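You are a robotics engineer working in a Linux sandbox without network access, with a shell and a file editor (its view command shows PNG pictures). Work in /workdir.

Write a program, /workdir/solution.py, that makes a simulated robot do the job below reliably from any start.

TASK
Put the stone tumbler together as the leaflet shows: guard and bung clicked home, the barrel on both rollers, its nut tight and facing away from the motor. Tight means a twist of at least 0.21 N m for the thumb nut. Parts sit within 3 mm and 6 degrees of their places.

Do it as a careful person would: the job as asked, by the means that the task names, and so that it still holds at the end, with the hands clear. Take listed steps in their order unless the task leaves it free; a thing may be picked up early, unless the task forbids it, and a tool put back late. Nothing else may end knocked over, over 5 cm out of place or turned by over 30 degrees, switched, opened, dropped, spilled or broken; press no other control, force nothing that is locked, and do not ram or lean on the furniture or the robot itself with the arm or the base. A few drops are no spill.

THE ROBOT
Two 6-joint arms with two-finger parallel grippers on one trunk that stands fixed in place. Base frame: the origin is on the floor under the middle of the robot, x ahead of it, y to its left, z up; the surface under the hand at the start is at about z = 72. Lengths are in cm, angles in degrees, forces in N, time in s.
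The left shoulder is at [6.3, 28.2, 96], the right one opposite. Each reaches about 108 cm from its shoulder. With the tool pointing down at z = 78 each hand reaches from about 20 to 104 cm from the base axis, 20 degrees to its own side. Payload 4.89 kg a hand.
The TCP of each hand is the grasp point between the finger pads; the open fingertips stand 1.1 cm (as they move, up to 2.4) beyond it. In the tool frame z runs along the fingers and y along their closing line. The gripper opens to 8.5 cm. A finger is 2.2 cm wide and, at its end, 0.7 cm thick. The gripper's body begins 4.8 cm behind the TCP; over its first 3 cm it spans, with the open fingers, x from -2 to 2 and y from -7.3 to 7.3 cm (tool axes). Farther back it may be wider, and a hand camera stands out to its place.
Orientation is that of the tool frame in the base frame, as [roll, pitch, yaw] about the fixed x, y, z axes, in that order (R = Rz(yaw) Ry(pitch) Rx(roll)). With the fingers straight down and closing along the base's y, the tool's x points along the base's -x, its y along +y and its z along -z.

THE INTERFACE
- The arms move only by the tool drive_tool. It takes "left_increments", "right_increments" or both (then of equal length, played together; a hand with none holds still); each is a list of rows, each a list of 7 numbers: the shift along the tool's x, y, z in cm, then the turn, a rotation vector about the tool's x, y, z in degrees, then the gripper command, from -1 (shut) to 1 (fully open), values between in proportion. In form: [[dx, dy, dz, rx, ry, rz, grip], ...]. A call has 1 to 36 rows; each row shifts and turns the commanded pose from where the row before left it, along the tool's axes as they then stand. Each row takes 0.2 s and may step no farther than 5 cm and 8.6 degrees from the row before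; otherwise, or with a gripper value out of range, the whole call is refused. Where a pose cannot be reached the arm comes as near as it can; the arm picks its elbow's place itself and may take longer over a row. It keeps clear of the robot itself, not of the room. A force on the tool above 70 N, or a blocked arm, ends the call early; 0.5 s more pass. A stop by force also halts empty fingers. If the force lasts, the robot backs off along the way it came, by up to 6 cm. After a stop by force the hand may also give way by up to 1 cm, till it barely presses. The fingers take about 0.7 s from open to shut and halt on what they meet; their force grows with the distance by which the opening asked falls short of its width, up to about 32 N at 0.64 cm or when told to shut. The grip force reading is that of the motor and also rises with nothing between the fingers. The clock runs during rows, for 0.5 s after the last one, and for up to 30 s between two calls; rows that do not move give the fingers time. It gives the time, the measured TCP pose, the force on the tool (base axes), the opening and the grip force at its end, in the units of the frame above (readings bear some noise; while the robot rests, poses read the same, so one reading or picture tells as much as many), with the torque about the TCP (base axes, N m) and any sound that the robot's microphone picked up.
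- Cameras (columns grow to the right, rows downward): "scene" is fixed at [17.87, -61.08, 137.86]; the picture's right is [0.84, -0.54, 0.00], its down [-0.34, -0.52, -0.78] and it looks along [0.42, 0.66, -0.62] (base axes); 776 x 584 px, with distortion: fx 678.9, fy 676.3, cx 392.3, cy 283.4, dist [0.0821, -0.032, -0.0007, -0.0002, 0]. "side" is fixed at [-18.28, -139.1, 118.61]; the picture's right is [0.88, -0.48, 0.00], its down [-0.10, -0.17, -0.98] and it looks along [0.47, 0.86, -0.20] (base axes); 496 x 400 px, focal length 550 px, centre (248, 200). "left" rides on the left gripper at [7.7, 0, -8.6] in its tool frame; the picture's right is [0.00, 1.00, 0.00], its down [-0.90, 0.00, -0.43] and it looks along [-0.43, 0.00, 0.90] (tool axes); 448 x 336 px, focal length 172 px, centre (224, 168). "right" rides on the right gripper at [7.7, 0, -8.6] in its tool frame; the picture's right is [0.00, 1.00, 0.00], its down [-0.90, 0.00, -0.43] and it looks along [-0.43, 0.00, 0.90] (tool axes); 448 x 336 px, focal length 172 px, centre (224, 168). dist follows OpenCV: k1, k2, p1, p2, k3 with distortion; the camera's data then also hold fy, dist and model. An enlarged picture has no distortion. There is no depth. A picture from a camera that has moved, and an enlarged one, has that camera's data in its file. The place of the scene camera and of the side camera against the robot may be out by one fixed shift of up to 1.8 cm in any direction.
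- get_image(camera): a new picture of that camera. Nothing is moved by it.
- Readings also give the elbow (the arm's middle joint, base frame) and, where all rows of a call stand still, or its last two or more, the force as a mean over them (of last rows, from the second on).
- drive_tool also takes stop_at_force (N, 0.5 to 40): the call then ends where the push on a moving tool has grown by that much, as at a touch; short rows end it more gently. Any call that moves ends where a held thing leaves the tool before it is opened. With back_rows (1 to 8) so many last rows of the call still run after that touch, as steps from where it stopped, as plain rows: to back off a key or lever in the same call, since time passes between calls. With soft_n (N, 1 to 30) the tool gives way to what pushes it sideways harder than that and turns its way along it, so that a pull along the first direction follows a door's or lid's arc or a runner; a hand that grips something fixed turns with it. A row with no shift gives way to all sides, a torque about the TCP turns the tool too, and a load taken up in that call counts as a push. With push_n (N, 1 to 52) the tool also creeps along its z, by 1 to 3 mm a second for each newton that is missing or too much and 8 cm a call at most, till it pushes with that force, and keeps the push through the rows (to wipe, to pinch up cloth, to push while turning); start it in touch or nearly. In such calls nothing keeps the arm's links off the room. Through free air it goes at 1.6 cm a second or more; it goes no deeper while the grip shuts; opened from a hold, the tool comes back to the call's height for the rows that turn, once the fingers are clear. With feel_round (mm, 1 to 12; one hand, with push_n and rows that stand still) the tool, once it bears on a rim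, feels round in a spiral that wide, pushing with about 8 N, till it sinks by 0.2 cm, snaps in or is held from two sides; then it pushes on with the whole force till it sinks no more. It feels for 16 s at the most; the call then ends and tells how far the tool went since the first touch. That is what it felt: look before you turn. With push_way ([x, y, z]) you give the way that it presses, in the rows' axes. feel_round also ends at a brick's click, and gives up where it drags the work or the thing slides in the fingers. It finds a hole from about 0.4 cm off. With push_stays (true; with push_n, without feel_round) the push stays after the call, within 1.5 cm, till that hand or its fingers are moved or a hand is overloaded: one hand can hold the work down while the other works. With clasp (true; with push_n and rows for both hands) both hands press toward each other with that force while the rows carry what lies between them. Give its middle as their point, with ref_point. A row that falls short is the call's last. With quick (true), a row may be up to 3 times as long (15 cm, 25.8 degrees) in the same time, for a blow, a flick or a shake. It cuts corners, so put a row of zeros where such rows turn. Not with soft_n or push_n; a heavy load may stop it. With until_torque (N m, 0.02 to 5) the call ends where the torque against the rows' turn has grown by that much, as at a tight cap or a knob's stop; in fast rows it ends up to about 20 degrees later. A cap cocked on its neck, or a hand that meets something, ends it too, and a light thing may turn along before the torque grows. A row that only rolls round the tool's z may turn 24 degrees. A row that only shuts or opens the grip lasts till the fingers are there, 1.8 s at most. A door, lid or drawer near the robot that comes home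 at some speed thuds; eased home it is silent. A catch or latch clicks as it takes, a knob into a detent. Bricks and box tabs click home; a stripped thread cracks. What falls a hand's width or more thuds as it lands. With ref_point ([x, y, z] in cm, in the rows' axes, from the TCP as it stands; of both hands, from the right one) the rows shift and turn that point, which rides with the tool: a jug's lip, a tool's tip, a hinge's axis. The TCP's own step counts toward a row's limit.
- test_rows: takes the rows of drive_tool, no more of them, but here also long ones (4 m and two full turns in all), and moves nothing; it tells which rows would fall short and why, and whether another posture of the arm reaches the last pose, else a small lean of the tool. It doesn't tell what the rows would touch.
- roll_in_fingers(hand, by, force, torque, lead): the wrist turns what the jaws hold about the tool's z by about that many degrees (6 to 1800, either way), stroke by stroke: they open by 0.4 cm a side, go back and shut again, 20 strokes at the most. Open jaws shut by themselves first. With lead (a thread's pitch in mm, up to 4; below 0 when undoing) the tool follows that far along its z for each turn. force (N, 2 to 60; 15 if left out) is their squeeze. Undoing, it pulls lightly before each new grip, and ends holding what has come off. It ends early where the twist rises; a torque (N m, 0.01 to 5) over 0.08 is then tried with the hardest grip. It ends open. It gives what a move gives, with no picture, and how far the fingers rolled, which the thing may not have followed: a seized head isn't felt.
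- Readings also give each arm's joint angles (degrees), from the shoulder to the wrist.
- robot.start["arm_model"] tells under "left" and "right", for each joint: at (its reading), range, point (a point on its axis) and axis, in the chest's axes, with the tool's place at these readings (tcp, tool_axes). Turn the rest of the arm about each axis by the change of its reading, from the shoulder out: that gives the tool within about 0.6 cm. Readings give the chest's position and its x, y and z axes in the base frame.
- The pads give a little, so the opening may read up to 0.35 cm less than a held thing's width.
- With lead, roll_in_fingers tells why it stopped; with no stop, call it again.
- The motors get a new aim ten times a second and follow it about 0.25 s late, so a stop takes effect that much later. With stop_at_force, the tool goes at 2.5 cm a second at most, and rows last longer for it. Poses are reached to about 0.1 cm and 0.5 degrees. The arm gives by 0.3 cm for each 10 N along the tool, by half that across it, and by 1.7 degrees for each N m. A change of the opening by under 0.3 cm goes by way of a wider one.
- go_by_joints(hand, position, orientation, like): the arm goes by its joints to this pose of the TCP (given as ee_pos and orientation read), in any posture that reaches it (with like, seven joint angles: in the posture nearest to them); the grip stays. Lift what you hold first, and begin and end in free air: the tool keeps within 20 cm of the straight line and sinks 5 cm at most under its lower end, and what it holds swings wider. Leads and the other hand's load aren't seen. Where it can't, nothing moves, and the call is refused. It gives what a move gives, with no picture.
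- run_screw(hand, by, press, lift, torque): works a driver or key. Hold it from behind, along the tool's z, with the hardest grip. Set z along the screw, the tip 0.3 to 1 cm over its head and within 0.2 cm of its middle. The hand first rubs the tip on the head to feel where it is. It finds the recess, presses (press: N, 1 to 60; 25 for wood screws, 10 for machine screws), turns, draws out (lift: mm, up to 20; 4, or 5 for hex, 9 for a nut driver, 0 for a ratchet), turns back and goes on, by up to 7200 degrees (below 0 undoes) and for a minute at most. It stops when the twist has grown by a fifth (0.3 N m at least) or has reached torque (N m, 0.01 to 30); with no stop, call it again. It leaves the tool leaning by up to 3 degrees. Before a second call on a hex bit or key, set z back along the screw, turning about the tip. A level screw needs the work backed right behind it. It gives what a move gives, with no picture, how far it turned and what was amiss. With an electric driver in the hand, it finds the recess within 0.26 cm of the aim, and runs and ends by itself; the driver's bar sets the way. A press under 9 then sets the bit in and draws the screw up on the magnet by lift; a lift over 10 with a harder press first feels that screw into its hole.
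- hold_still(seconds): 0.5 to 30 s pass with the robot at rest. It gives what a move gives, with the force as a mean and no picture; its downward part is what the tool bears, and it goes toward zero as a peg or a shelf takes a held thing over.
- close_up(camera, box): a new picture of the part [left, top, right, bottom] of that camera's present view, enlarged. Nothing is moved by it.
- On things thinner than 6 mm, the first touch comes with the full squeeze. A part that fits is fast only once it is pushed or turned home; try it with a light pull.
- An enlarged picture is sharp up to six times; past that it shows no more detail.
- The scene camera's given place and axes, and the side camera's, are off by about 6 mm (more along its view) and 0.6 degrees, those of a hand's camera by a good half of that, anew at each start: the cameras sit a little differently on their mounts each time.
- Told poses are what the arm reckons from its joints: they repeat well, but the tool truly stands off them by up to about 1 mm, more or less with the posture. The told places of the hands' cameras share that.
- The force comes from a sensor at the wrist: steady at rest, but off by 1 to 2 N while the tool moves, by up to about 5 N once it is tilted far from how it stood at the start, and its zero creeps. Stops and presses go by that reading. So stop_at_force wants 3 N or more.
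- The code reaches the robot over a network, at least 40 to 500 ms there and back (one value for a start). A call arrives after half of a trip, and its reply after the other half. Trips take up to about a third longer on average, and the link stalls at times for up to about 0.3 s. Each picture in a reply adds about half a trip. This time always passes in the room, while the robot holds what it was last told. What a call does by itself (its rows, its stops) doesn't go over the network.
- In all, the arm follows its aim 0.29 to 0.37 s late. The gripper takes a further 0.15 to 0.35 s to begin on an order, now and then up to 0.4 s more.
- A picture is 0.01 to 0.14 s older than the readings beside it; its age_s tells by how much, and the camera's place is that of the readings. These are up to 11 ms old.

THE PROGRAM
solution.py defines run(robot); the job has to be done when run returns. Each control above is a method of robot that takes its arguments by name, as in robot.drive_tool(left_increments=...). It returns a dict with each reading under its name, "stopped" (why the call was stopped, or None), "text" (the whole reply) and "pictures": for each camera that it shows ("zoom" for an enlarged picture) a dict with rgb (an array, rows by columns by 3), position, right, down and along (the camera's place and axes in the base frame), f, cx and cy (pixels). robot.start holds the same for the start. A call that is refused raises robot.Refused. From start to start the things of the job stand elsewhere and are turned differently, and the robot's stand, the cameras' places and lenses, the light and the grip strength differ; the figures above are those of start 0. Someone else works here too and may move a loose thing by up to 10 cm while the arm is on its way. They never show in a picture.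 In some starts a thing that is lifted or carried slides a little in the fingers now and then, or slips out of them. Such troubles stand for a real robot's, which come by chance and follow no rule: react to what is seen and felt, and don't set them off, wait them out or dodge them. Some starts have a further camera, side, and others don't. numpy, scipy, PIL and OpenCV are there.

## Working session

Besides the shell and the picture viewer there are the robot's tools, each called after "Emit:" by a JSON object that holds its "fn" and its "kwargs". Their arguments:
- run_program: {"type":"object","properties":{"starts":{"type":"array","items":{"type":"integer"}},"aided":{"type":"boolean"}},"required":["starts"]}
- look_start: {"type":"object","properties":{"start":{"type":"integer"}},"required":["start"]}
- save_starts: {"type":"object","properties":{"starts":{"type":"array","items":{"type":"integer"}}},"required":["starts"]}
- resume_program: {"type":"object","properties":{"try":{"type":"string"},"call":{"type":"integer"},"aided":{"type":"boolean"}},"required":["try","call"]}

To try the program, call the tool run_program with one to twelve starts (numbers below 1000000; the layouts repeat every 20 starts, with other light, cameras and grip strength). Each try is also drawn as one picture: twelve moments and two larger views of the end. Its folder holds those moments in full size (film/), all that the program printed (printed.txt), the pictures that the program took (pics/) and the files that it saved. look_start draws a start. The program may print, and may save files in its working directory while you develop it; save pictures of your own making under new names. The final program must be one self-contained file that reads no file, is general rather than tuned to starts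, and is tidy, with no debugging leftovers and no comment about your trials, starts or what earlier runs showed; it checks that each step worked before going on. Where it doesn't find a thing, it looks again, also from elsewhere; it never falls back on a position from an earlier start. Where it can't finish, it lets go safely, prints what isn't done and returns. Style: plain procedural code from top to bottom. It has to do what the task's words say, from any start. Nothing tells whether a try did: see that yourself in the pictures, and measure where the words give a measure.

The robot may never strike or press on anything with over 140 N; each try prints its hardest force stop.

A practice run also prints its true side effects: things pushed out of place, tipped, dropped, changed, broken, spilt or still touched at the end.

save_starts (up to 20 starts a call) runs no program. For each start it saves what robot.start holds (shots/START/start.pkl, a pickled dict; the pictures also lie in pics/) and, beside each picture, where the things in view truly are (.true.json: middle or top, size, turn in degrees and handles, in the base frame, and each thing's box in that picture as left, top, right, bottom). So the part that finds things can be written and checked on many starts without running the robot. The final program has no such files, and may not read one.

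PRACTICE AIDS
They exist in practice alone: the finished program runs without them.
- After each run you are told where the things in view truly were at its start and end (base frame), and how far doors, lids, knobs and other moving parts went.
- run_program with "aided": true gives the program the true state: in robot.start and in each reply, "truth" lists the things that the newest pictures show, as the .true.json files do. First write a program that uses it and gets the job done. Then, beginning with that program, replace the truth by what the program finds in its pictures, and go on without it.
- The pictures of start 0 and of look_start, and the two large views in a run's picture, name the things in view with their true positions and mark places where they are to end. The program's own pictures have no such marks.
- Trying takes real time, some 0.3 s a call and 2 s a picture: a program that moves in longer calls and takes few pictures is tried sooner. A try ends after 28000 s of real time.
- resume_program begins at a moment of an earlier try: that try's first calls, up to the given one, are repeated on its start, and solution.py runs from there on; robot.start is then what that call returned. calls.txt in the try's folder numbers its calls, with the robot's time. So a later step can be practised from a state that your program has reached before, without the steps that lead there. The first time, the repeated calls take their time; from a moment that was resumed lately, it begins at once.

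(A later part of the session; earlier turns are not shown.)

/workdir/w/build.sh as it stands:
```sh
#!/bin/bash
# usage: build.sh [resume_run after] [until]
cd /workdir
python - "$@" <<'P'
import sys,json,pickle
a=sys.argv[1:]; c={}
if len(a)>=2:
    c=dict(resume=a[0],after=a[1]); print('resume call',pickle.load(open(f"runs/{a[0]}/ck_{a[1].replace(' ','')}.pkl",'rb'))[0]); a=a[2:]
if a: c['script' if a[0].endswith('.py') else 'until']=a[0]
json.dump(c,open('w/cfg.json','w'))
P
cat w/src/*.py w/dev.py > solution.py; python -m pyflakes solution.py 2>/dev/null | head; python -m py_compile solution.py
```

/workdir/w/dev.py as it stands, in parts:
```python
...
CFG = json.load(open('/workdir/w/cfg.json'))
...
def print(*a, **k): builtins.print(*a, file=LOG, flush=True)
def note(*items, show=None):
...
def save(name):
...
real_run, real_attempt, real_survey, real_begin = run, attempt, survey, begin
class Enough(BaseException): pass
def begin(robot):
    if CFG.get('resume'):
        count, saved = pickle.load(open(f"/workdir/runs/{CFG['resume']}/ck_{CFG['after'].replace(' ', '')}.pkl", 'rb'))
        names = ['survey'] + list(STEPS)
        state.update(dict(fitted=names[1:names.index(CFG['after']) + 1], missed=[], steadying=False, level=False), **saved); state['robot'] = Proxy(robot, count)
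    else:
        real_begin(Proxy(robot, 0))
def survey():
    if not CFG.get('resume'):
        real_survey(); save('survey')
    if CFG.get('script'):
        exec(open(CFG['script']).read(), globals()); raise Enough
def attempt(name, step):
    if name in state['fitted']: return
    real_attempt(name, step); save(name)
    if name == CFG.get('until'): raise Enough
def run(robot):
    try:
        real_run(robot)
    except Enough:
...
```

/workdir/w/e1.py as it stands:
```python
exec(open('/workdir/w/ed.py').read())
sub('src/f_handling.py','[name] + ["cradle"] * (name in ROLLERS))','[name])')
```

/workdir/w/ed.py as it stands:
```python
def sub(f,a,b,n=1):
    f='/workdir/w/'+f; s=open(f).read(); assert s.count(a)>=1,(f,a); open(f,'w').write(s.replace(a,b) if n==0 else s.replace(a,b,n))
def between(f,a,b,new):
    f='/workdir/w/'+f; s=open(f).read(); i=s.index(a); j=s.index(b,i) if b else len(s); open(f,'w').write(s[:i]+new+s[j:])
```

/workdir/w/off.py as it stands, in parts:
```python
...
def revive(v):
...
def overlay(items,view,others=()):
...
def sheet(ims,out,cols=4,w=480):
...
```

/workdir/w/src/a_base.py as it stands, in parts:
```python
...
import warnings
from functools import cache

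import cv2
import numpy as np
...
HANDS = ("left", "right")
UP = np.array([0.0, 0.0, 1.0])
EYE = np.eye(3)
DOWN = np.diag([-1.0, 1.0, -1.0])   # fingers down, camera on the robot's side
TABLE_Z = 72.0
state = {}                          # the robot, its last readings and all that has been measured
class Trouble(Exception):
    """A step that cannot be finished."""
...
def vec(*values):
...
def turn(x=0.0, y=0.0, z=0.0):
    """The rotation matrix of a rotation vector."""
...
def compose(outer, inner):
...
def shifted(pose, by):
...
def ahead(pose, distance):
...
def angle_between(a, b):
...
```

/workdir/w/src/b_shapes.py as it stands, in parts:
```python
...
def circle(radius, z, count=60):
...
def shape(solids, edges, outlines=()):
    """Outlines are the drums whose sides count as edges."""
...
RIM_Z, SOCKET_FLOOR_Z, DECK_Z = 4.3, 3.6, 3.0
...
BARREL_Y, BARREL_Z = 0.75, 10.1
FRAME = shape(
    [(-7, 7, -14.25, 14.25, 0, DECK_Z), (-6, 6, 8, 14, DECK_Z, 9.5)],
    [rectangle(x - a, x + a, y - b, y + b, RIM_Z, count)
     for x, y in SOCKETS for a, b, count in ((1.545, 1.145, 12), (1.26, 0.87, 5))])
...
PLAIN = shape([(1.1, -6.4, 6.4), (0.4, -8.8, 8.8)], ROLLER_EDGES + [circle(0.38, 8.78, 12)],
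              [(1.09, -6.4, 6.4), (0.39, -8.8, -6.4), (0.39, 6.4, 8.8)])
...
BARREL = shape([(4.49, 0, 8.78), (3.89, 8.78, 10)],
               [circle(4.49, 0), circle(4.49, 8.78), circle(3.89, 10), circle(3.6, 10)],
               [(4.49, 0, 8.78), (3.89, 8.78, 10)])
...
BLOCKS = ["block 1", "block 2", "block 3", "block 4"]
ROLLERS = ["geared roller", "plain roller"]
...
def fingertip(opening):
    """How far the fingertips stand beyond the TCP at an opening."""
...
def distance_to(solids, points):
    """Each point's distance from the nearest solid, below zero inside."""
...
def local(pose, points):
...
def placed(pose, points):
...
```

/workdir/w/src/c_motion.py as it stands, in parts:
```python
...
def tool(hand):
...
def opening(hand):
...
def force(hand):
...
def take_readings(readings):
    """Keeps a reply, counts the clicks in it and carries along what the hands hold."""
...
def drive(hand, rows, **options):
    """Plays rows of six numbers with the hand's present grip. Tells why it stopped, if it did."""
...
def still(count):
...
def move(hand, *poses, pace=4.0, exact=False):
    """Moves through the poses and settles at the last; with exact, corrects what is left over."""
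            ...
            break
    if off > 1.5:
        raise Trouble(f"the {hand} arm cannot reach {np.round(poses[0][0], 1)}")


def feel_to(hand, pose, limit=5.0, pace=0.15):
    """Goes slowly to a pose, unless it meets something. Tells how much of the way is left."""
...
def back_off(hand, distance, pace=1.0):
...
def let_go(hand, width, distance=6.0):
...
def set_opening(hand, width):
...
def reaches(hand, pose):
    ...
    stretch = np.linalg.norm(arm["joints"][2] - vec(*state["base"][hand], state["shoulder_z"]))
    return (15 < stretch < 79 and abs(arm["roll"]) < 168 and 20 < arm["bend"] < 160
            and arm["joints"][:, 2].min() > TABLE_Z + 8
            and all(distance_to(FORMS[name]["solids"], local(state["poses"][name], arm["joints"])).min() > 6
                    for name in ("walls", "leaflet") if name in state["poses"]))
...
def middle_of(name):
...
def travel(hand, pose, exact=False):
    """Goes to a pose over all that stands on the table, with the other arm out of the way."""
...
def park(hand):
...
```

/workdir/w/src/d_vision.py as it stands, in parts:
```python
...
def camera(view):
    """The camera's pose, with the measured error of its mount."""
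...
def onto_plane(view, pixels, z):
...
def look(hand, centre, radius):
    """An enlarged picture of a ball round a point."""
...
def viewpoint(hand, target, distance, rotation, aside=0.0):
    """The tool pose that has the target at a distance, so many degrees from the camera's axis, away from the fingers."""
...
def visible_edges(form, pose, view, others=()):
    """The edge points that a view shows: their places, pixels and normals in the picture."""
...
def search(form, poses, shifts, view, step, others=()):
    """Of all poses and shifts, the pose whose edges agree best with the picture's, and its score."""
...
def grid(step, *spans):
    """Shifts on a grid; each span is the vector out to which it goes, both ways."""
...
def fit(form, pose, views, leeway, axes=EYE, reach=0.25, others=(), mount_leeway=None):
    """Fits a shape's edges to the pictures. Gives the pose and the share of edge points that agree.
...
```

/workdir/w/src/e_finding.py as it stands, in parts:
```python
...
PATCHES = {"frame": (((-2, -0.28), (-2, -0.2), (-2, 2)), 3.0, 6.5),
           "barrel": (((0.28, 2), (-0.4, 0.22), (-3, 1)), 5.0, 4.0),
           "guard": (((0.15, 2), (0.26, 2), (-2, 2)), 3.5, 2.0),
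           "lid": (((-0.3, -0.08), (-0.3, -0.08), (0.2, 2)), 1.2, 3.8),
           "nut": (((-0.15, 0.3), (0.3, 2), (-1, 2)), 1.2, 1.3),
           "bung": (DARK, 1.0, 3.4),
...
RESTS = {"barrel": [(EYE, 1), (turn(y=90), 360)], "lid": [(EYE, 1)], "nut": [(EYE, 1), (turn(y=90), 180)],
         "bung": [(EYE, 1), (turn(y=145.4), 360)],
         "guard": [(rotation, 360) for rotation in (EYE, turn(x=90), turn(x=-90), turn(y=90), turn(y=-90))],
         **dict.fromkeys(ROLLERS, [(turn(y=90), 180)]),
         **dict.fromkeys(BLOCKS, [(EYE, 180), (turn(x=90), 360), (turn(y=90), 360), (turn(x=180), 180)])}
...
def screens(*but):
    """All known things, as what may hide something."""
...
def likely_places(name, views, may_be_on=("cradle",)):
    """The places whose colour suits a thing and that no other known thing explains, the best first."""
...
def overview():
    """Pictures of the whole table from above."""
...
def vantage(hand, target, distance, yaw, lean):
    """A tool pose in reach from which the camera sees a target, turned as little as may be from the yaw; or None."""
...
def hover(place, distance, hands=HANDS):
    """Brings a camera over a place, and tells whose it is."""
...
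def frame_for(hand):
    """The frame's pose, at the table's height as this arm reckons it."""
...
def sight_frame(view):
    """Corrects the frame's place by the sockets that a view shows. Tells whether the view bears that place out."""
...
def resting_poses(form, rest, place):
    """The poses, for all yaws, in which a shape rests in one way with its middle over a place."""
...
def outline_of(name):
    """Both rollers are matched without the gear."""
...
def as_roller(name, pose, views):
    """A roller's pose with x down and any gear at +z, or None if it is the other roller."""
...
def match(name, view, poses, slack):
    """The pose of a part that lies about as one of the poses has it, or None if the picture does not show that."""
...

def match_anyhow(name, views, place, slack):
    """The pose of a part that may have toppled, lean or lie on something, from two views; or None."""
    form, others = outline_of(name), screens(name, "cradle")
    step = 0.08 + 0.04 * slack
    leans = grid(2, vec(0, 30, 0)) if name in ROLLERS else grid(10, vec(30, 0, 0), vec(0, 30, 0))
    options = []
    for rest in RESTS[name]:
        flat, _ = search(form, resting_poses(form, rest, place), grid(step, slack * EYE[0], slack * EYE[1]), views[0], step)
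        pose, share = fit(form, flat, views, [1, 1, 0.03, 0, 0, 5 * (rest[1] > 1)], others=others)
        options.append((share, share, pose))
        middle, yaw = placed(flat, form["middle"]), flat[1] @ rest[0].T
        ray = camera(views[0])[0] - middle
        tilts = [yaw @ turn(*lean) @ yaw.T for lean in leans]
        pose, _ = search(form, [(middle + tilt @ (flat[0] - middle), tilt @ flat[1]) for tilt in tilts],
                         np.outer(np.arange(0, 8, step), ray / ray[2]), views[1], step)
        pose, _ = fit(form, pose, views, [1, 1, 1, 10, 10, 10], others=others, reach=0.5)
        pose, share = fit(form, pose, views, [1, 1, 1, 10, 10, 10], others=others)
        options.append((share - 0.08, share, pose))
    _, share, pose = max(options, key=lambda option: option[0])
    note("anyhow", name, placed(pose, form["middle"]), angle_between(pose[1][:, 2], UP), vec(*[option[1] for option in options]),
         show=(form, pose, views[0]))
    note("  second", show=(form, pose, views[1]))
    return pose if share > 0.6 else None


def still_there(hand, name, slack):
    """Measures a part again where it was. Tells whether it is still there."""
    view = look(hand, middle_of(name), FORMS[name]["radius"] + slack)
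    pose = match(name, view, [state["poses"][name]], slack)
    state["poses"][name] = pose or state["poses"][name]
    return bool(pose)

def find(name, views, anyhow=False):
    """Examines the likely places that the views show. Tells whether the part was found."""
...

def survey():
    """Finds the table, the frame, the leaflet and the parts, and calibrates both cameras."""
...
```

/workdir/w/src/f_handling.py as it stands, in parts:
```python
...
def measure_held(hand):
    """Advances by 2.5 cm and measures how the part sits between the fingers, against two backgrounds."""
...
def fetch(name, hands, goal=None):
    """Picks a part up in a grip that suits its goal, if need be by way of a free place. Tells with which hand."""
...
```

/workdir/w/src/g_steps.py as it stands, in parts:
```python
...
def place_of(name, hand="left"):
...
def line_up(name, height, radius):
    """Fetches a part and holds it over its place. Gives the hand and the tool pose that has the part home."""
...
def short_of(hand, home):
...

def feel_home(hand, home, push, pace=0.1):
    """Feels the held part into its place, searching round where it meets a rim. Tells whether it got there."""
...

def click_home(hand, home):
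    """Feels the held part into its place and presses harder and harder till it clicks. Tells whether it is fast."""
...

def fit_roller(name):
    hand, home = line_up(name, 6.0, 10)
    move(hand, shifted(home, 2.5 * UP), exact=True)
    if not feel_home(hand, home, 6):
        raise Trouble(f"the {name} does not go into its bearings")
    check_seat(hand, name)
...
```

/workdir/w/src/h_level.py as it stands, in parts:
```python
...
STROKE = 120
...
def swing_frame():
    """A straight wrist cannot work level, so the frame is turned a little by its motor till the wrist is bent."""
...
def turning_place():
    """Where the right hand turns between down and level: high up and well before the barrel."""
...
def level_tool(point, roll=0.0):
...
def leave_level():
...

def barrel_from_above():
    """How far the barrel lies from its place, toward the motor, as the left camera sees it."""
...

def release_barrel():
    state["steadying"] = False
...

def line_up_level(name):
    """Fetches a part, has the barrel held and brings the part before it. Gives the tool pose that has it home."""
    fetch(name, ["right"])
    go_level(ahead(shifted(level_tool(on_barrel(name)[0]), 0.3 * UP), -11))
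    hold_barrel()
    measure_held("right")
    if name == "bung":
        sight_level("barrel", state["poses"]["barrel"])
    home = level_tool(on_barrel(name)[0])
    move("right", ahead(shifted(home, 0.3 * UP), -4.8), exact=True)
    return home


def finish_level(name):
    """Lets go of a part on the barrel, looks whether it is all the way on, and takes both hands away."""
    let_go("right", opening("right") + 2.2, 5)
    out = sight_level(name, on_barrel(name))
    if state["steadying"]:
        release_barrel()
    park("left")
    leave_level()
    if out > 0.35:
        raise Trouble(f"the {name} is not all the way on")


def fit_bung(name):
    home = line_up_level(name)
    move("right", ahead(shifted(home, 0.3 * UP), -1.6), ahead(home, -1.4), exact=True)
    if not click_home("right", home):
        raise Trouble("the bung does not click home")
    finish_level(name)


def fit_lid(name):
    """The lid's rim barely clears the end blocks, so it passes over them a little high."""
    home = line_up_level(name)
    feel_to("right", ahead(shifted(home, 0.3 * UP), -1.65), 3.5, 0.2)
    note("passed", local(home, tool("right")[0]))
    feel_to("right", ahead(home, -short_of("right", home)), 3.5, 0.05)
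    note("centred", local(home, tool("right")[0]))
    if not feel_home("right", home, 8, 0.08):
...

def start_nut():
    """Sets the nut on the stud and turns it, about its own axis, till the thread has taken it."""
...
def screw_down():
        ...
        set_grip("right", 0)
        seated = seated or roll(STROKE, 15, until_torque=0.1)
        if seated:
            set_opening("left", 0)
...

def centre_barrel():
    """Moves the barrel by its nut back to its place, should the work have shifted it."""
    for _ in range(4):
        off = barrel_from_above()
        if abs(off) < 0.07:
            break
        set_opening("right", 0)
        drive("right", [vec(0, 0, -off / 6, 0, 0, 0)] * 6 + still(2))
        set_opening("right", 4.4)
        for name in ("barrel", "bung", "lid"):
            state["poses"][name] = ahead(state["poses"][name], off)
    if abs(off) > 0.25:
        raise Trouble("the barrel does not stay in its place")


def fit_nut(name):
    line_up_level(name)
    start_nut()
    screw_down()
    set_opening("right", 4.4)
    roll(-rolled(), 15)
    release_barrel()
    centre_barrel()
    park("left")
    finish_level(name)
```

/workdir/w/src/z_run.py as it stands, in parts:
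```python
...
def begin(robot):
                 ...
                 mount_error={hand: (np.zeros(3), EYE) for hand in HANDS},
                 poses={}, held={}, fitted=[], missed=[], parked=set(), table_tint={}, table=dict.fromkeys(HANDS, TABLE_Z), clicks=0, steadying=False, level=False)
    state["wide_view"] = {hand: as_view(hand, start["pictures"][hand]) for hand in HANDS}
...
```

View /workdir/w/m1.png

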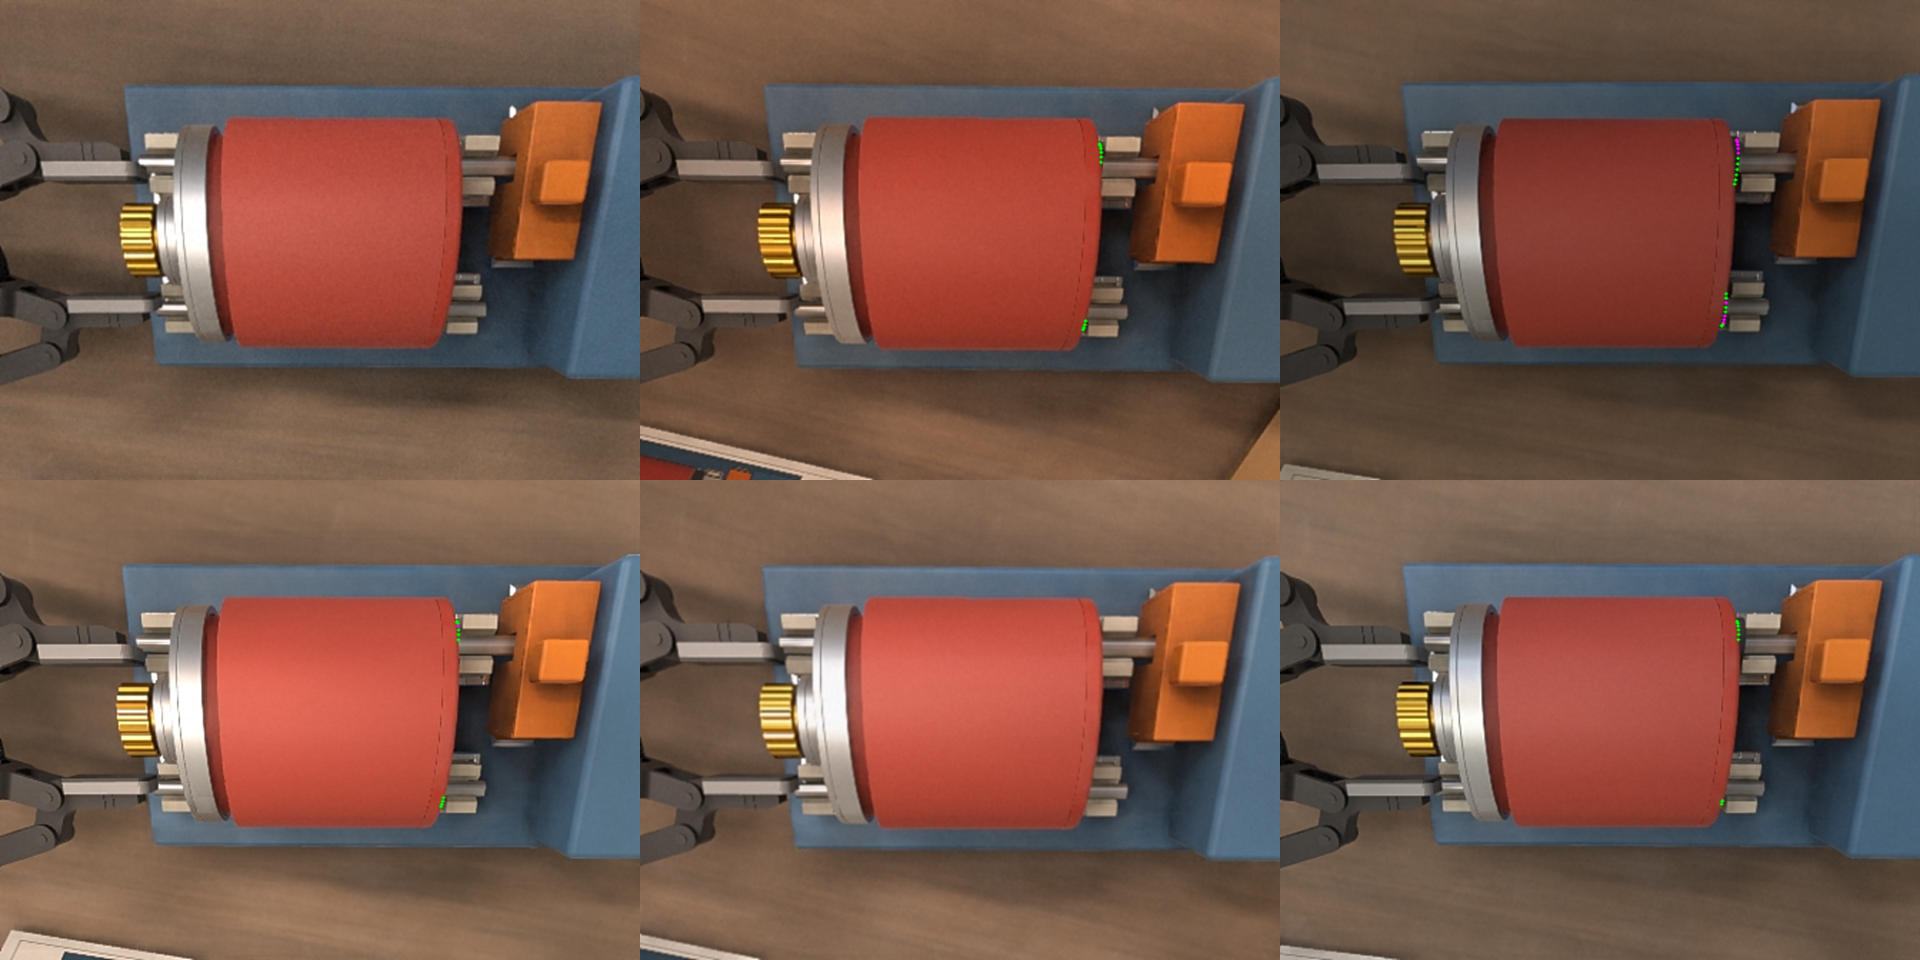

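```bash
cd /workdir/w; cat > /tmp/t_roll.py <<'P'
exec(open('/workdir/w/off.py').read())
import re
ims=[]
TIP=shape(PLAIN['solids'],[circle(0.38,-8.78,48)])
for s in (48,49,51,52,53,54,55,56,57,58,59):
    d=f'/workdir/runs/026_start{s}'
    ax=[(int(m[1]),eval(m[2])) for m in re.finditer(r'\[(\d+)\] +AXIAL (.*)',open(d+'/log.txt').read())]
    sv=pickle.load(open(d+'/ck_survey.pkl','rb'))[1]
    for f in sorted(glob.glob(d+'/ov/*.pkl')):
        p=pickle.load(open(f,'rb'))
        if p['items'][0]!='barrel from above' or p['state']['held']: continue
        n=int(f.split('/')[-1].split('_')[0])
        state.update(sv); state.update(p['state']); view=revive(p['view'])
        state['poses']['barrel']=p['pose']
        tr=[a for c,a in ax if c<=n][-1]
        out=[];items=[]
        for name in ROLLERS:
            place=place_of(name); others=screens(name)
            form=TIP
            pose,sc=search(form,[place],grid(0.04,0.42*place[1][:,2],0.08*place[1][:,1]),view,0.04,others)
            pose,share=fit(form,pose,[view],[0.0,0.05,0.1,0,0,0],place[1],reach=0.12,others=others)
            out+=[float(round(local(place,pose[0])[2],2)),tr.get(name),round(sc,2),round(share,2),len(visible_edges(form,pose,view,others)[0]),'|']
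            items.append((form,pose))
        print(s,n,*out)
        if n<470: ims.append(overlay(items,view,screens(*ROLLERS))[300:750,150:750])
sheet(ims,'/workdir/w/m1.png',4,420)
P
python /tmp/t_roll.py
```

```text
48 399 -0.32 -0.14 0.42 0.74 27 | -0.31 -0.11 0.45 0.78 27 |
48 681 0.06 0.07 0.41 0.71 28 | 0.1 -0.03 0.36 0.89 27 |
48 690 -0.0 -0.03 0.32 0.52 27 | -0.17 -0.03 0.26 0.19 27 |
48 699 -0.1 -0.03 0.28 0.48 27 | -0.21 -0.03 0.31 0.48 27 |
48 708 -0.05 -0.03 0.29 0.52 27 | -0.2 -0.13 0.21 0.7 27 |
49 460 -0.03 -0.0 0.46 0.63 27 | -0.06 0.01 0.43 0.63 27 |
49 716 0.11 0.16 0.28 0.44 27 | 0.05 0.01 0.34 0.74 27 |
49 725 -0.28 0.04 0.24 0.52 27 | -0.2 0.01 0.3 0.74 27 |
49 734 -0.39 0.04 0.3 0.67 27 | -0.36 -0.09 0.31 0.81 27 |
51 395 -0.06 -0.03 0.53 0.78 27 | 0.07 0.12 0.53 0.78 27 |
52 393 -0.06 -0.04 0.37 0.54 28 | -0.06 0.01 0.41 0.48 27 |
52 649 -0.31 -0.02 0.32 0.71 28 | -0.24 -0.11 0.16 0.93 27 |
53 381 -0.36 0.07 0.41 0.79 28 | -0.35 0.04 0.45 0.85 27 |
53 641 -0.01 0.09 0.36 0.68 28 | 0.01 0.01 0.35 0.96 27 |
53 650 -0.05 0.09 0.34 0.43 28 | -0.12 0.01 0.28 0.81 27 |
53 659 -0.04 0.09 0.34 0.43 28 | -0.13 0.01 0.28 0.85 27 |
53 668 -0.36 -0.02 0.32 0.64 28 | 0.24 0.01 0.4 0.81 27 |
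54 389 -0.13 0.02 0.36 0.82 28 | -0.11 0.08 0.33 0.52 27 |
54 811 0.19 0.33 0.29 0.5 28 | 0.44 0.18 0.11 0.93 27 |
54 820 -0.07 0.13 0.25 0.29 28 | 0.29 -0.03 0.24 0.85 27 |
54 829 -0.33 0.13 0.27 0.81 27 | -0.31 -0.03 0.21 0.81 27 |
54 838 -0.44 0.13 0.31 0.41 27 | -0.35 -0.03 0.27 0.85 27 |
55 393 -0.15 -0.05 0.42 0.59 27 | -0.4 0.06 0.43 0.81 27 |
55 653 -0.16 0.07 0.24 0.41 27 | -0.25 0.13 0.22 0.67 27 |
56 396 -0.0 0.02 0.47 0.67 27 | -0.23 -0.05 0.5 0.11 27 |
56 728 0.01 0.02 0.26 0.56 27 | -0.17 -0.06 0.36 0.48 27 |
57 390 0.05 0.08 0.49 0.71 28 | -0.1 -0.11 0.58 0.67 27 |
57 651 0.12 0.18 0.23 0.54 28 | 0.42 -0.11 0.33 0.85 27 |
58 385 -0.06 0.04 0.46 0.63 27 | -0.42 0.15 0.38 0.74 27 |
58 644 0.11 0.29 0.35 0.48 27 | 0.22 0.13 0.29 0.85 27 |
58 653 0.01 0.16 0.35 0.33 27 | -0.11 0.03 0.26 0.96 27 |
58 662 -0.3 0.16 0.29 0.56 27 | 0.26 0.03 0.29 0.78 27 |
58 671 -0.34 0.16 0.28 0.56 27 | 0.22 0.03 0.3 0.85 27 |
59 423 0.05 0.07 0.42 0.63 27 | -0.06 0.01 0.44 0.74 27 |
59 694 0.31 0.27 0.24 0.7 27 | 0.43 -0.11 0.41 0.81 27 |
```

View /workdir/w/m1.png

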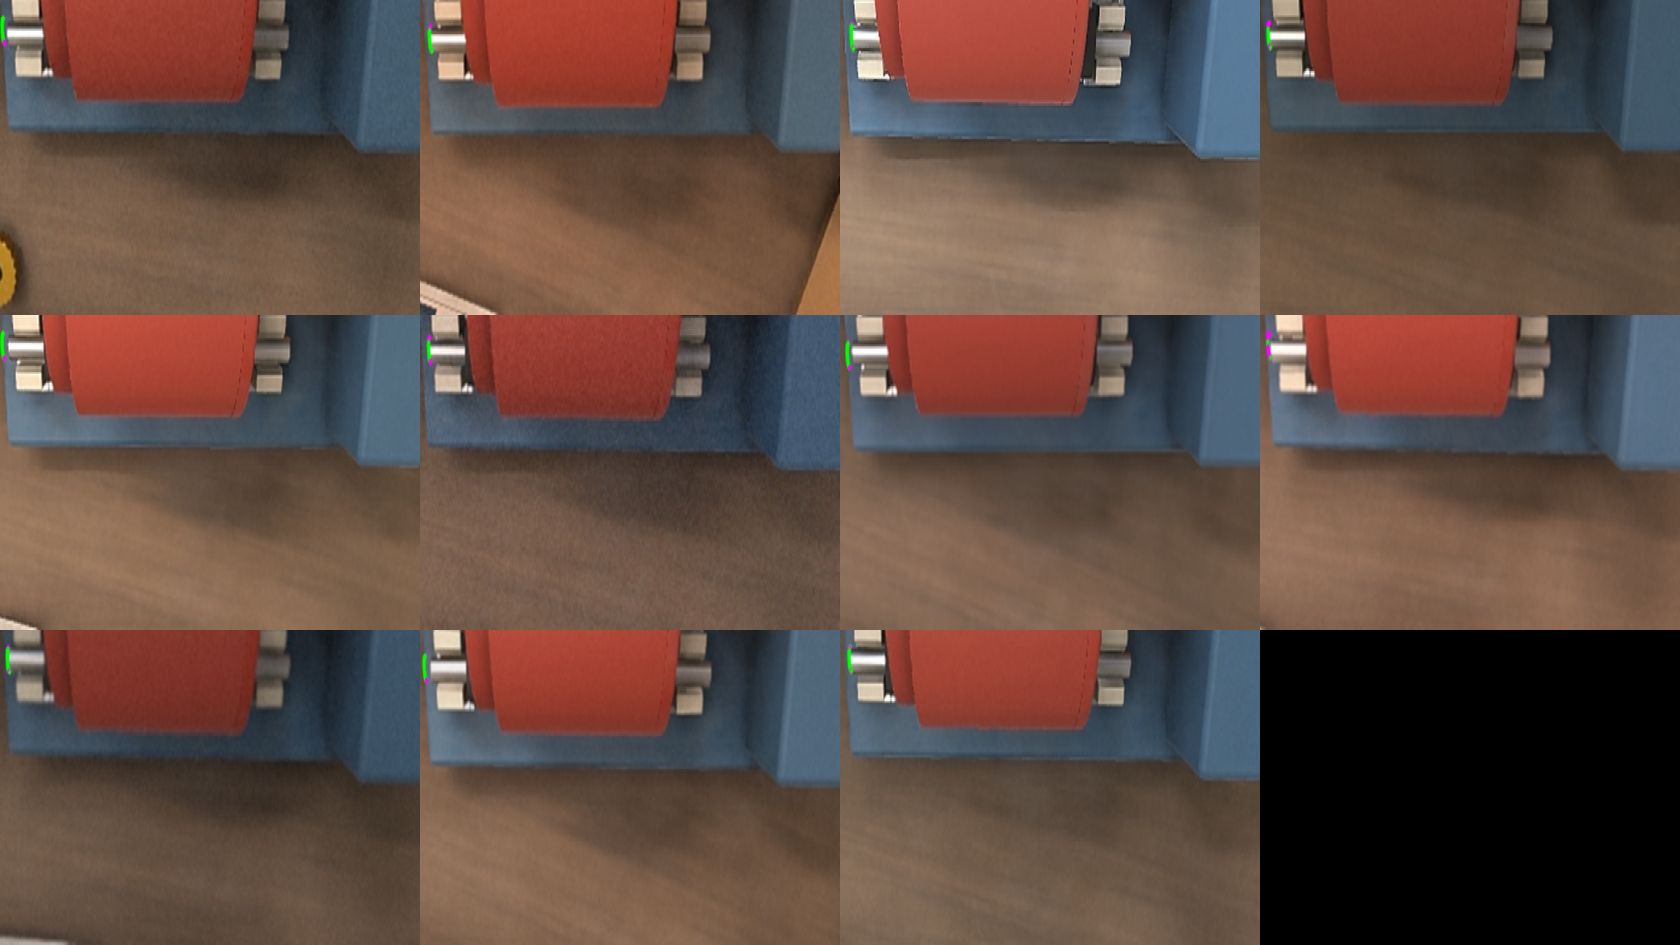

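```bash
cd /workdir/w; cp -r src src_bak_026; cat > /tmp/e.py <<'P'
exec(open('/workdir/w/ed.py').read())
# reach
sub('src/c_motion.py','''    if off > 1.5:
        raise Trouble''','''    if off > 1.5:
        state["unreached"][hand].append(poses[0][0])
        raise Trouble''')
sub('src/c_motion.py','''    return (15 < stretch < 79 and abs(arm["roll"]) < 168 and 20 < arm["bend"] < 160
            and arm["joints"][:, 2].min() > TABLE_Z + 8
''','''    return (15 < stretch < 79 and np.linalg.norm(arm["joints"][0, :2] - state["base"][hand]) > 20
            and abs(arm["roll"]) < 168 and 20 < arm["bend"] < 160 and arm["joints"][:, 2].min() > TABLE_Z + 8
            and all(np.linalg.norm(pose[0] - point) > 3 for point in state["unreached"][hand])
''')
sub('src/z_run.py','''                 poses={}, held={}, fitted=[], missed=[], parked=set(), table_tint={}, table=dict.fromkeys(HANDS, TABLE_Z), clicks=0, steadying=False, level=False)''',
'''                 table=dict.fromkeys(HANDS, TABLE_Z), table_tint={}, unreached={hand: [] for hand in HANDS},
                 poses={}, held={}, fitted=[], missed=[], parked=set(), clicks=0, steadying=False, level=False)''')
# feel_home
between('src/g_steps.py','def feel_home','def click_home','''def feel_home(hand, home, push, pace=0.1, spiral=4):
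    """Feels the held part into its place, searching round where it meets a rim. Tells whether it got there."""
    for _ in range(3):
        feel_to(hand, ahead(tool(hand), short_of(hand, home) + 0.5), 4.0, pace)
        note("lowered", local(home, tool(hand)[0]))
        for options in ({"push_n": 5}, {"push_n": push, "feel_round": spiral}):
            if short_of(hand, home) > 0.35:
                drive(hand, still(5), **options)
                note("felt", options, local(home, tool(hand)[0]))
        if short_of(hand, home) <= 0.35:
            return True
    return False


''')
sub('src/g_steps.py','''def fit_roller(name):
    hand, home = line_up(name, 6.0, 10)
''','''def fit_roller(name):
    """The later work pushes toward the motor, so the geared roller is laid a little short of its place."""
    hand, home = line_up(name, 6.0, 10)
    home = shifted(home, -0.08 * (name == "geared roller") * state["poses"]["frame"][1][:, 1])
''')
between('src/h_level.py','def barrel_from_above','def release_barrel','''def follow_barrel():
    """Measures how far the work has shifted the barrel, and carries along what is on it."""
    shift = sight_level("barrel", state["poses"]["barrel"])
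    for name in {"bung", "lid"} & set(state["fitted"]):
        state["poses"][name] = ahead(state["poses"][name], shift)


def barrel_from_above(lift=0.0):
    """How far the barrel lies from its place, toward the motor, as the left camera sees it."""
    middle = placed(place_of("barrel"), BARREL["middle"])
    travel("left", viewpoint("left", middle, 28, state["poses"]["frame"][1] @ DOWN, 25))
    view, others = look("left", middle, 10.5), screens("barrel")
    sight_frame(view)
    place = shifted(place_of("barrel"), lift * UP)
    pose, _ = search(BARREL, [place], grid(0.1, 0.3 * place[1][:, 0], 1.2 * place[1][:, 2]), view, 0.1, others)
    pose, share = fit(BARREL, pose, [view], [0.3, 0.3, 0.2, 1, 0, 1], others=others)
    note("barrel from above", local(place, pose[0]), share, show=(BARREL, pose, view))
    if share < 0.5:
        raise Trouble("the barrel is not to be made out from above")
    return -local(place, placed(pose, BARREL["middle"]))[2] + BARREL["middle"][2]


def fit_barrel(name):
    """Lays the barrel on the rollers, and takes it up again for as long as it lies off its place."""
    swing_frame()
    set_opening("left", 8.5)
    fetch(name, ["right"])
    place = place_of(name, "right")
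    go_level(ahead(shifted(level_tool(place[0]), 3.0 * UP), -2.5))
    measure_held("right")
    move("right", shifted(level_tool(place[0]), 0.8 * UP), exact=True)
    off = barrel_from_above(0.8)
    del state["held"]["right"]
    for _ in range(4):
        move("right", ahead(tool("right"), -off - 0.03), exact=True)
        feel_to("right", shifted(tool("right"), -1.3 * UP), 3.5, 0.08)
        note("lowered", tool("right")[0] - place[0])
        set_opening("right", 2.6)
        off = barrel_from_above()
        if abs(off) < 0.18:
            back_off("right", 9)
            sight_level(name, place)
            park("left")
            leave_level()
            return
        set_opening("right", 0)
        move("right", shifted(tool("right"), 0.5 * UP), pace=0.3)
    raise Trouble("the barrel does not lie in its place")


def hold_barrel():
    """Pinches the barrel just above its widest with the left fingertips; pressing it down would wedge the rollers apart."""
    pose = compose(frame_for("left"), (vec(0, BARREL_Y - 4.4, BARREL_Z + 1.2 + fingertip(8.5)), turn(z=-90) @ DOWN))
    set_opening("left", 8.5)
    travel("left", shifted(pose, 1.2 * UP), exact=True)
    state["steadying"] = True
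    free = force("left")
    feel_to("left", shifted(pose, -0.9 * UP), 3.0, 0.06)
    note("touch", tool("left")[0] - pose[0], force("left") - free, opening("left"))
    set_opening("left", 7.9)
    note("holding", tool("left")[0] - pose[0], force("left") - free, opening("left"), state["readings"]["left_finger_force"])


''')
between('src/h_level.py','def line_up_level','def start_nut','''def line_up_level(name):
    """Fetches a part, has the barrel held and brings the part before it. Gives the tool pose that has it home."""
    fetch(name, ["right"])
    go_level(ahead(shifted(level_tool(on_barrel(name)[0]), 0.3 * UP), -11))
    hold_barrel()
    measure_held("right")
    if name == "bung":
        follow_barrel()
    home = level_tool(on_barrel(name)[0])
    move("right", ahead(shifted(home, 0.3 * UP), -4.8), exact=True)
    return home


def stands_out(name):
    """Lets go of a part on the barrel, and looks how far it is from being all the way on."""
    let_go("right", opening("right") + 2.2, 5)
    follow_barrel()
    return sight_level(name, on_barrel(name))


def finish_level():
    if state["steadying"]:
        release_barrel()
    park("left")
    leave_level()


def press_on(name, home, press):
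    """Presses a part on, and grips it anew for as long as the pictures show it short of its place."""
    for _ in range(3):
        if not press(home):
            break
        grip, held = tool("right"), state["held"]["right"]
        out = stands_out(name)
        if out < 0.45:
            finish_level()
            return
        move("right", grip, exact=True)
        set_opening("right", 0)
        state["held"]["right"], home = held, ahead(grip, out)
    raise Trouble(f"the {name} does not go all the way on")


def fit_bung(name):
    home = line_up_level(name)
    move("right", ahead(shifted(home, 0.3 * UP), -1.6), ahead(home, -1.4), exact=True)
    press_on(name, home, lambda home: click_home("right", home))


def fit_lid(name):
    """The lid's rim barely clears the end blocks, so it passes over them a little high."""
    home = line_up_level(name)
    feel_to("right", ahead(shifted(home, 0.3 * UP), -1.65), 3.5, 0.2)
    note("passed", local(home, tool("right")[0]))
    feel_to("right", ahead(home, -short_of("right", home)), 3.5, 0.05)
    note("centred", local(home, tool("right")[0]))
    press_on(name, home, lambda home: feel_home("right", home, 8, 0.08, spiral=2))


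''')
sub('src/h_level.py','''        seated = seated or roll(STROKE, 15, until_torque=0.1)
''','''        seated = seated or "torque" in str(roll(STROKE, 15, until_torque=0.1))
''')
between('src/h_level.py','def centre_barrel',None,'''def centre_barrel():
    """Moves the barrel by its nut back to its place, should the work have shifted it. The arm gives by about 0.1 cm."""
    for _ in range(5):
        off = barrel_from_above()
        if abs(off) < 0.09:
            break
        set_opening("right", 0)
        drive("right", [vec(0, 0, -(off + np.copysign(0.08, off)) / 6, 0, 0, 0)] * 6 + still(2))
        set_opening("right", 4.4)
    if abs(off) > 0.25:
        raise Trouble("the barrel does not stay in its place")


def fit_nut(name):
    line_up_level(name)
    start_nut()
    screw_down()
    set_opening("right", 4.4)
    roll(-rolled(), 15)
    release_barrel()
    centre_barrel()
    park("left")
    if stands_out(name) > 0.45:
        raise Trouble("the nut is not all the way on")
    finish_level()
''')
sub('dev.py',"missed=[], steadying=False, level=False)","missed=[], steadying=False, level=False, unreached={h: [] for h in HANDS})")
P
python /tmp/e.py; grep -n "def drive" -A12 src/c_motion.py | head -5; grep -h "sight nut\|sight lid" ../runs/026*/log.txt | awk '{print $2,$3,$4,$5,$6,$7,$8}' | tr '\n' ';'
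```

```text
34:def drive(hand, rows, **options):
35-    """Plays rows of six numbers with the hand's present grip. Tells why it stopped, if it did."""
36-    for first in range(0, len(rows), 36):
37-        increments = [[*map(float, row), state["grip"][hand]] for row in rows[first:first + 36]]
38-        take_readings(state["robot"].drive_tool(**{hand + "_increments": increments}, **options))
sight lid [ 0.03 -0.03 -0.05] 0.93;sight nut [ 0. -0.06 -0.77] 0.95;sight lid [-0.03 -0.08 -0.3 ] 0.91;sight nut [ 0.04 -0.15 -0.67] 0.87;sight lid [-0. -0.02 -0. ] 0.92;sight nut [-0.01 -0.06 -0.11] 0.92 ;sight lid [ 0.03 -0.06 -0.28] 0.96;sight nut [ 0.02 -0.09 -0.56] 0.92;sight lid [ 0.03 -0.09 -0.16] 0.96;sight nut [-0.01 -0.08 -0.89] 0.96 ;sight lid [ 0.03 -0.1 -0.24] 0.93;sight nut [ 0.04 -0.11 -0.39] 0.89;sight lid [ 0.04 -0.04 -0.08] 0.95;sight nut [ 0.05 -0.06 -0.25] 0.93;sight lid [ 0. -0.02 -0.08] 0.94;sight nut [ 0.02 -0.13 -0.34] 0.83;sight lid [ 0.01 -0.03 -0.4 ];sight nut [ 0.01 0. -0.87] 0.91;sight lid [-0. -0.04 -0.07] 0.95 ;sight nut [ 0.02 -0.08 -0.14] 0.94;
```

```bash
cd /workdir/w; cat > /tmp/e.py <<'P'
exec(open('/workdir/w/ed.py').read())
between('src/h_level.py','def follow_barrel','def barrel_from_above','')
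sub('src/h_level.py','''    set_opening("left", 8.5)
    fetch(name''','''    fetch(name''')
sub('src/h_level.py','''        follow_barrel()
    home =''','''        sight_level("barrel", state["poses"]["barrel"])
    home =''')
between('src/h_level.py','def stands_out','def press_on','''def finish_level():
    if state["steadying"]:
        release_barrel()
    park("left")
    leave_level()


''')
between('src/h_level.py','def press_on','def fit_bung','''def press_on(name, home, press):
    """Presses a part on, and grips it anew for as long as the picture shows it short of its place."""
    for _ in range(3):
        if not press(home):
            break
        grip, held = tool("right"), state["held"]["right"]
        let_go("right", opening("right") + 2.2, 5)
        out = sight_level(name, on_barrel(name))
        if out < 0.45:
            finish_level()
            return out
        move("right", grip, exact=True)
        set_opening("right", 0)
        state["held"]["right"], home = held, ahead(grip, out)
    raise Trouble(f"the {name} does not go all the way on")


''')
sub('src/h_level.py','''    press_on(name, home, lambda home: feel_home("right", home, 8, 0.08, spiral=2))
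''','''    shift = press_on(name, home, lambda home: feel_home("right", home, 8, 0.08, spiral=2))
    state["poses"]["bung"] = ahead(state["poses"]["bung"], shift)
''')
sub('src/h_level.py','''    if stands_out(name) > 0.45:
''','''    back_off("right", 5)
    if sight_level(name, place_of(name, "right")) > 0.45:
''')
sub('src/h_level.py','''            park("left")
            leave_level()
            return
''','''            finish_level()
            return
''')
sub('src/h_level.py','''    park("left")
    back_off("right", 5)
''','''    back_off("right", 5)
''')
P
python /tmp/e.py; sed -n '/^def sight_level/,/^def start_nut/p' src/h_level.py | grep -n "def " ; sed -n '/^def fit_nut/,$p' src/h_level.py
```

```text
1:def sight_level(name, expected):
14:def barrel_from_above(lift=0.0):
29:def fit_barrel(name):
55:def hold_barrel():
68:def release_barrel():
73:def on_barrel(name):
79:def line_up_level(name):
92:def finish_level():
99:def press_on(name, home, press):
116:def fit_bung(name):
122:def fit_lid(name):
133:def start_nut():
def fit_nut(name):
    line_up_level(name)
    start_nut()
    screw_down()
    set_opening("right", 4.4)
    roll(-rolled(), 15)
    release_barrel()
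    centre_barrel()
    back_off("right", 5)
    if sight_level(name, place_of(name, "right")) > 0.45:
        raise Trouble("the nut is not all the way on")
    finish_level()
```

```bash
cd /workdir/w; cat > /tmp/e.py <<'P'
exec(open('/workdir/w/ed.py').read())
between('src/e_finding.py','def match_anyhow','def still_there','''def match_anyhow(name, views, place, slack):
    """The pose of a part that may have toppled, lean or lie on something, from two views; or None."""
    form, others = outline_of(name), screens(name, "cradle", "frame")
    step = 0.08 + 0.04 * slack
    leans = grid(2, vec(0, 30, 0)) if name in ROLLERS else grid(10, vec(30, 0, 0), vec(0, 30, 0))
    ray = camera(views[0])[0] - place - PATCHES[name][1] * UP
    ray /= ray[2]
    by_frame = distance_to(FRAME["solids"], local(state["poses"]["frame"], place[None]))[0] < 4
    options = []
    for rest, lift in product(RESTS[name], (0, DECK_Z, 5.6, 9.5) if by_frame else (0, 2.0)):
        poses = resting_poses(form, rest, place + lift * ray)
        flat, _ = search(form, poses, grid(step, slack * EYE[0], slack * EYE[1]), views[0], step)
        if lift in (0, DECK_Z):
            pose, share = fit(form, flat, views, [1, 1, 0.03, 0, 0, 5 * (rest[1] > 1)], others=others)
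            options.append((share, share, pose))
        middle, yaw = placed(flat, form["middle"]), flat[1] @ rest[0].T
        tilts = [yaw @ turn(*lean) @ yaw.T for lean in leans]
        pose, _ = search(form, [(middle + tilt @ (flat[0] - middle), tilt @ flat[1]) for tilt in tilts],
                         np.outer(np.arange(-min(lift, 2), 3, step), ray), views[1], step)
        pose, _ = fit(form, pose, views, [1, 1, 1, 10, 10, 10], others=others, reach=0.5)
        pose, share = fit(form, pose, views, [1, 1, 1, 10, 10, 10], others=others)
        options.append((share - 0.08, share, pose))
    _, share, pose = max(options, key=lambda option: option[0])
    note("anyhow", name, placed(pose, form["middle"]), angle_between(pose[1][:, 2], UP), vec(*[option[1] for option in options]),
         show=(form, pose, views[0]))
    note("  second", show=(form, pose, views[1]))
    return pose if share > 0.6 else None


''')
between('src/e_finding.py','def find(name','def survey','''def examine(hand, name, place, anyhow):
    """The pose of a part at about a place under the hand's camera, or None. It may lie anyhow, or only as usual."""
    form, slack = outline_of(name), 4.0 if name in ROLLERS else 2.0
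    if anyhow:
        nearby = likely_places(name, [look(hand, place, form["radius"] + 8)], ("cradle", "frame"))
        place = min(nearby or [place], key=lambda other: np.linalg.norm(other - place))
    place = vec(*place[:2], state["table"][hand])
    middle = place + PATCHES[name][1] * UP
    views = [look(hand, middle, form["radius"] + slack + 0.5 + anyhow)]
    aside = anyhow and vantage(hand, middle + 3 * UP, 26 + form["radius"], 70 if hand == "right" else -70, -20)
    if aside:
        travel(hand, aside)
        views.append(look(hand, middle + 3 * UP, form["radius"] + slack + 3))
        pose = match_anyhow(name, views, place, slack)
    else:
        pose = match(name, views[0], resting_poses(form, RESTS[name][0], place + (name in ROLLERS) * 1.37 * UP), slack)
    return as_roller(name, pose, views) if pose and name in ROLLERS else pose


def find(name, views, anyhow=False):
    """Examines the likely places that the views show. Tells whether the part was found."""
    for place in likely_places(name, views, ("cradle", "frame") if anyhow else ("cradle",)):
        hand = hover(place, 28 + outline_of(name)["radius"])
        pose = hand and examine(hand, name, place, anyhow)
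        if pose:
            state["poses"][name] = pose
            return True
    return False


def look_for(name):
    """Looks for a part again, however it lies: round where it last was, then over the whole table."""
    if name in state["poses"]:
        place = vec(*middle_of(name)[:2], TABLE_Z)
        del state["poses"][name]
        hand = hover(place, 36)
        if hand and find(name, [look(hand, place, 18)], True):
            return
    if not find(name, overview(), True):
        raise Trouble(f"the {name} is not to be seen")


''')
sub('src/a_base.py','from functools import cache\n','from functools import cache\nfrom itertools import product\n')
s=open('/workdir/w/dev.py').read()
if 'DROPPED' not in s:
    s=s.replace("class Enough(BaseException): pass\n",'''class Enough(BaseException): pass
DROPPED = set(); real_drive = drive
def drive(hand, rows, **options):
    """dev: lets each listed part fall once, early in its carry"""
    name = state['held'].get(hand, (None,))[0]
    if name in CFG.get('drop', []) and name not in DROPPED and len(rows) > 14 and not options:
        DROPPED.add(name); rng = np.random.default_rng(abs(int(state['poses']['frame'][0][0] * 10)) + len(DROPPED))
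        n = min(len(rows) - 5, int(rng.integers(8, 14))); g = state['grip'][hand]
        inc = [[*map(float, r), g] for r in rows[:n + 4]]
        tilt = rng.choice([0, 0, 1, 1]) * rng.choice([-1, 1]); ax = int(rng.choice([3, 4]))
        for r in inc[n - 4:]:
            if tilt: r[3:6] = [0., 0., 0.]; r[ax] = float(7 * tilt)
        for r in inc[n:]: r[6] = float(np.clip((opening(hand) + 1.2) / 4.25 - 1, -1, 1))
        state['grip'][hand] = inc[-1][6]
        try: take_readings(state['robot'].drive_tool(**{hand + '_increments': inc}))
        except Trouble: pass
        state['held'].pop(hand, None); real_drive(hand, still(5))
        print('DROP', name, 'tilt', tilt, ax, 'at', tool(hand)[0]); raise Trouble('dropped')
    return real_drive(hand, rows, **options)
''')
    s=s.replace("    real_attempt(name, step); save(name)\n",'''    if name == 'nut' and CFG.get('drop'): step = lambda name: (fetch(name, ['right']), travel('right', (turning_place(), DOWN)))
    try: real_attempt(name, step)
    except Trouble:
        if not CFG.get('drop') or name not in BLOCKS + ROLLERS + ['guard', 'lid']: raise
        print('GAVE UP', name); raise
    save(name)
''')
    open('/workdir/w/dev.py','w').write(s)
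P
python /tmp/e.py; ./build.sh; python - <<'P'
import json
json.dump(dict(drop=['block 1','block 3','block 4','geared roller','plain roller','guard','barrel','bung','lid','nut']),open('/workdir/w/cfg.json','w'))
P
cat > /tmp/t_any.py <<'P'
exec(open('/workdir/w/off.py').read())
import time
d='/workdir/runs/026_start51'
state.update(pickle.load(open(d+'/ck_guard.pkl','rb'))[1])
def note(*a,**k): print(*a)
for n in ('454','459','488'):
    ps=[pickle.load(open(f,'rb')) for f in sorted(glob.glob(d+f'/ov/{n}_*.pkl'))]
    state.update(ps[0]['state']); views=[revive(p['view']) for p in ps]
    place=onto_plane(views[0],vec(*views[0]['rgb'].shape[1::-1])[None]/2,77)[0]; place[2]=72.1
    place=likely_places('barrel',views[:1],('cradle','frame'))[0]
    t=time.time(); print(place); match_anyhow('barrel',views,place,2.0); print(time.time()-t)
P
python /tmp/t_any.py
```

```text
[61.2 -3.2 72. ]
anyhow barrel [60.93  -3.323 82.141] 90.04628582361175 [0.071 0.129 0.086 0.149 0.123 0.139 0.109 0.204 0.229 0.369 0.825 0.246]
  second
10.148831844329834
[61.2 -3.2 72. ]
anyhow barrel [60.953 -3.251 82.118] 89.95643056805982 [0.126 0.179 0.102 0.14  0.222 0.211 0.248 0.241 0.402 0.411 0.922 0.286]
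  second
7.769765615463257
[61.2 -2.8 72. ]
anyhow barrel [60.923 -3.324 82.141] 90.0955645467965 [0.082 0.117 0.072 0.097 0.113 0.135 0.121 0.173 0.199 0.369 0.849 0.196]
  second
9.712802171707153
```

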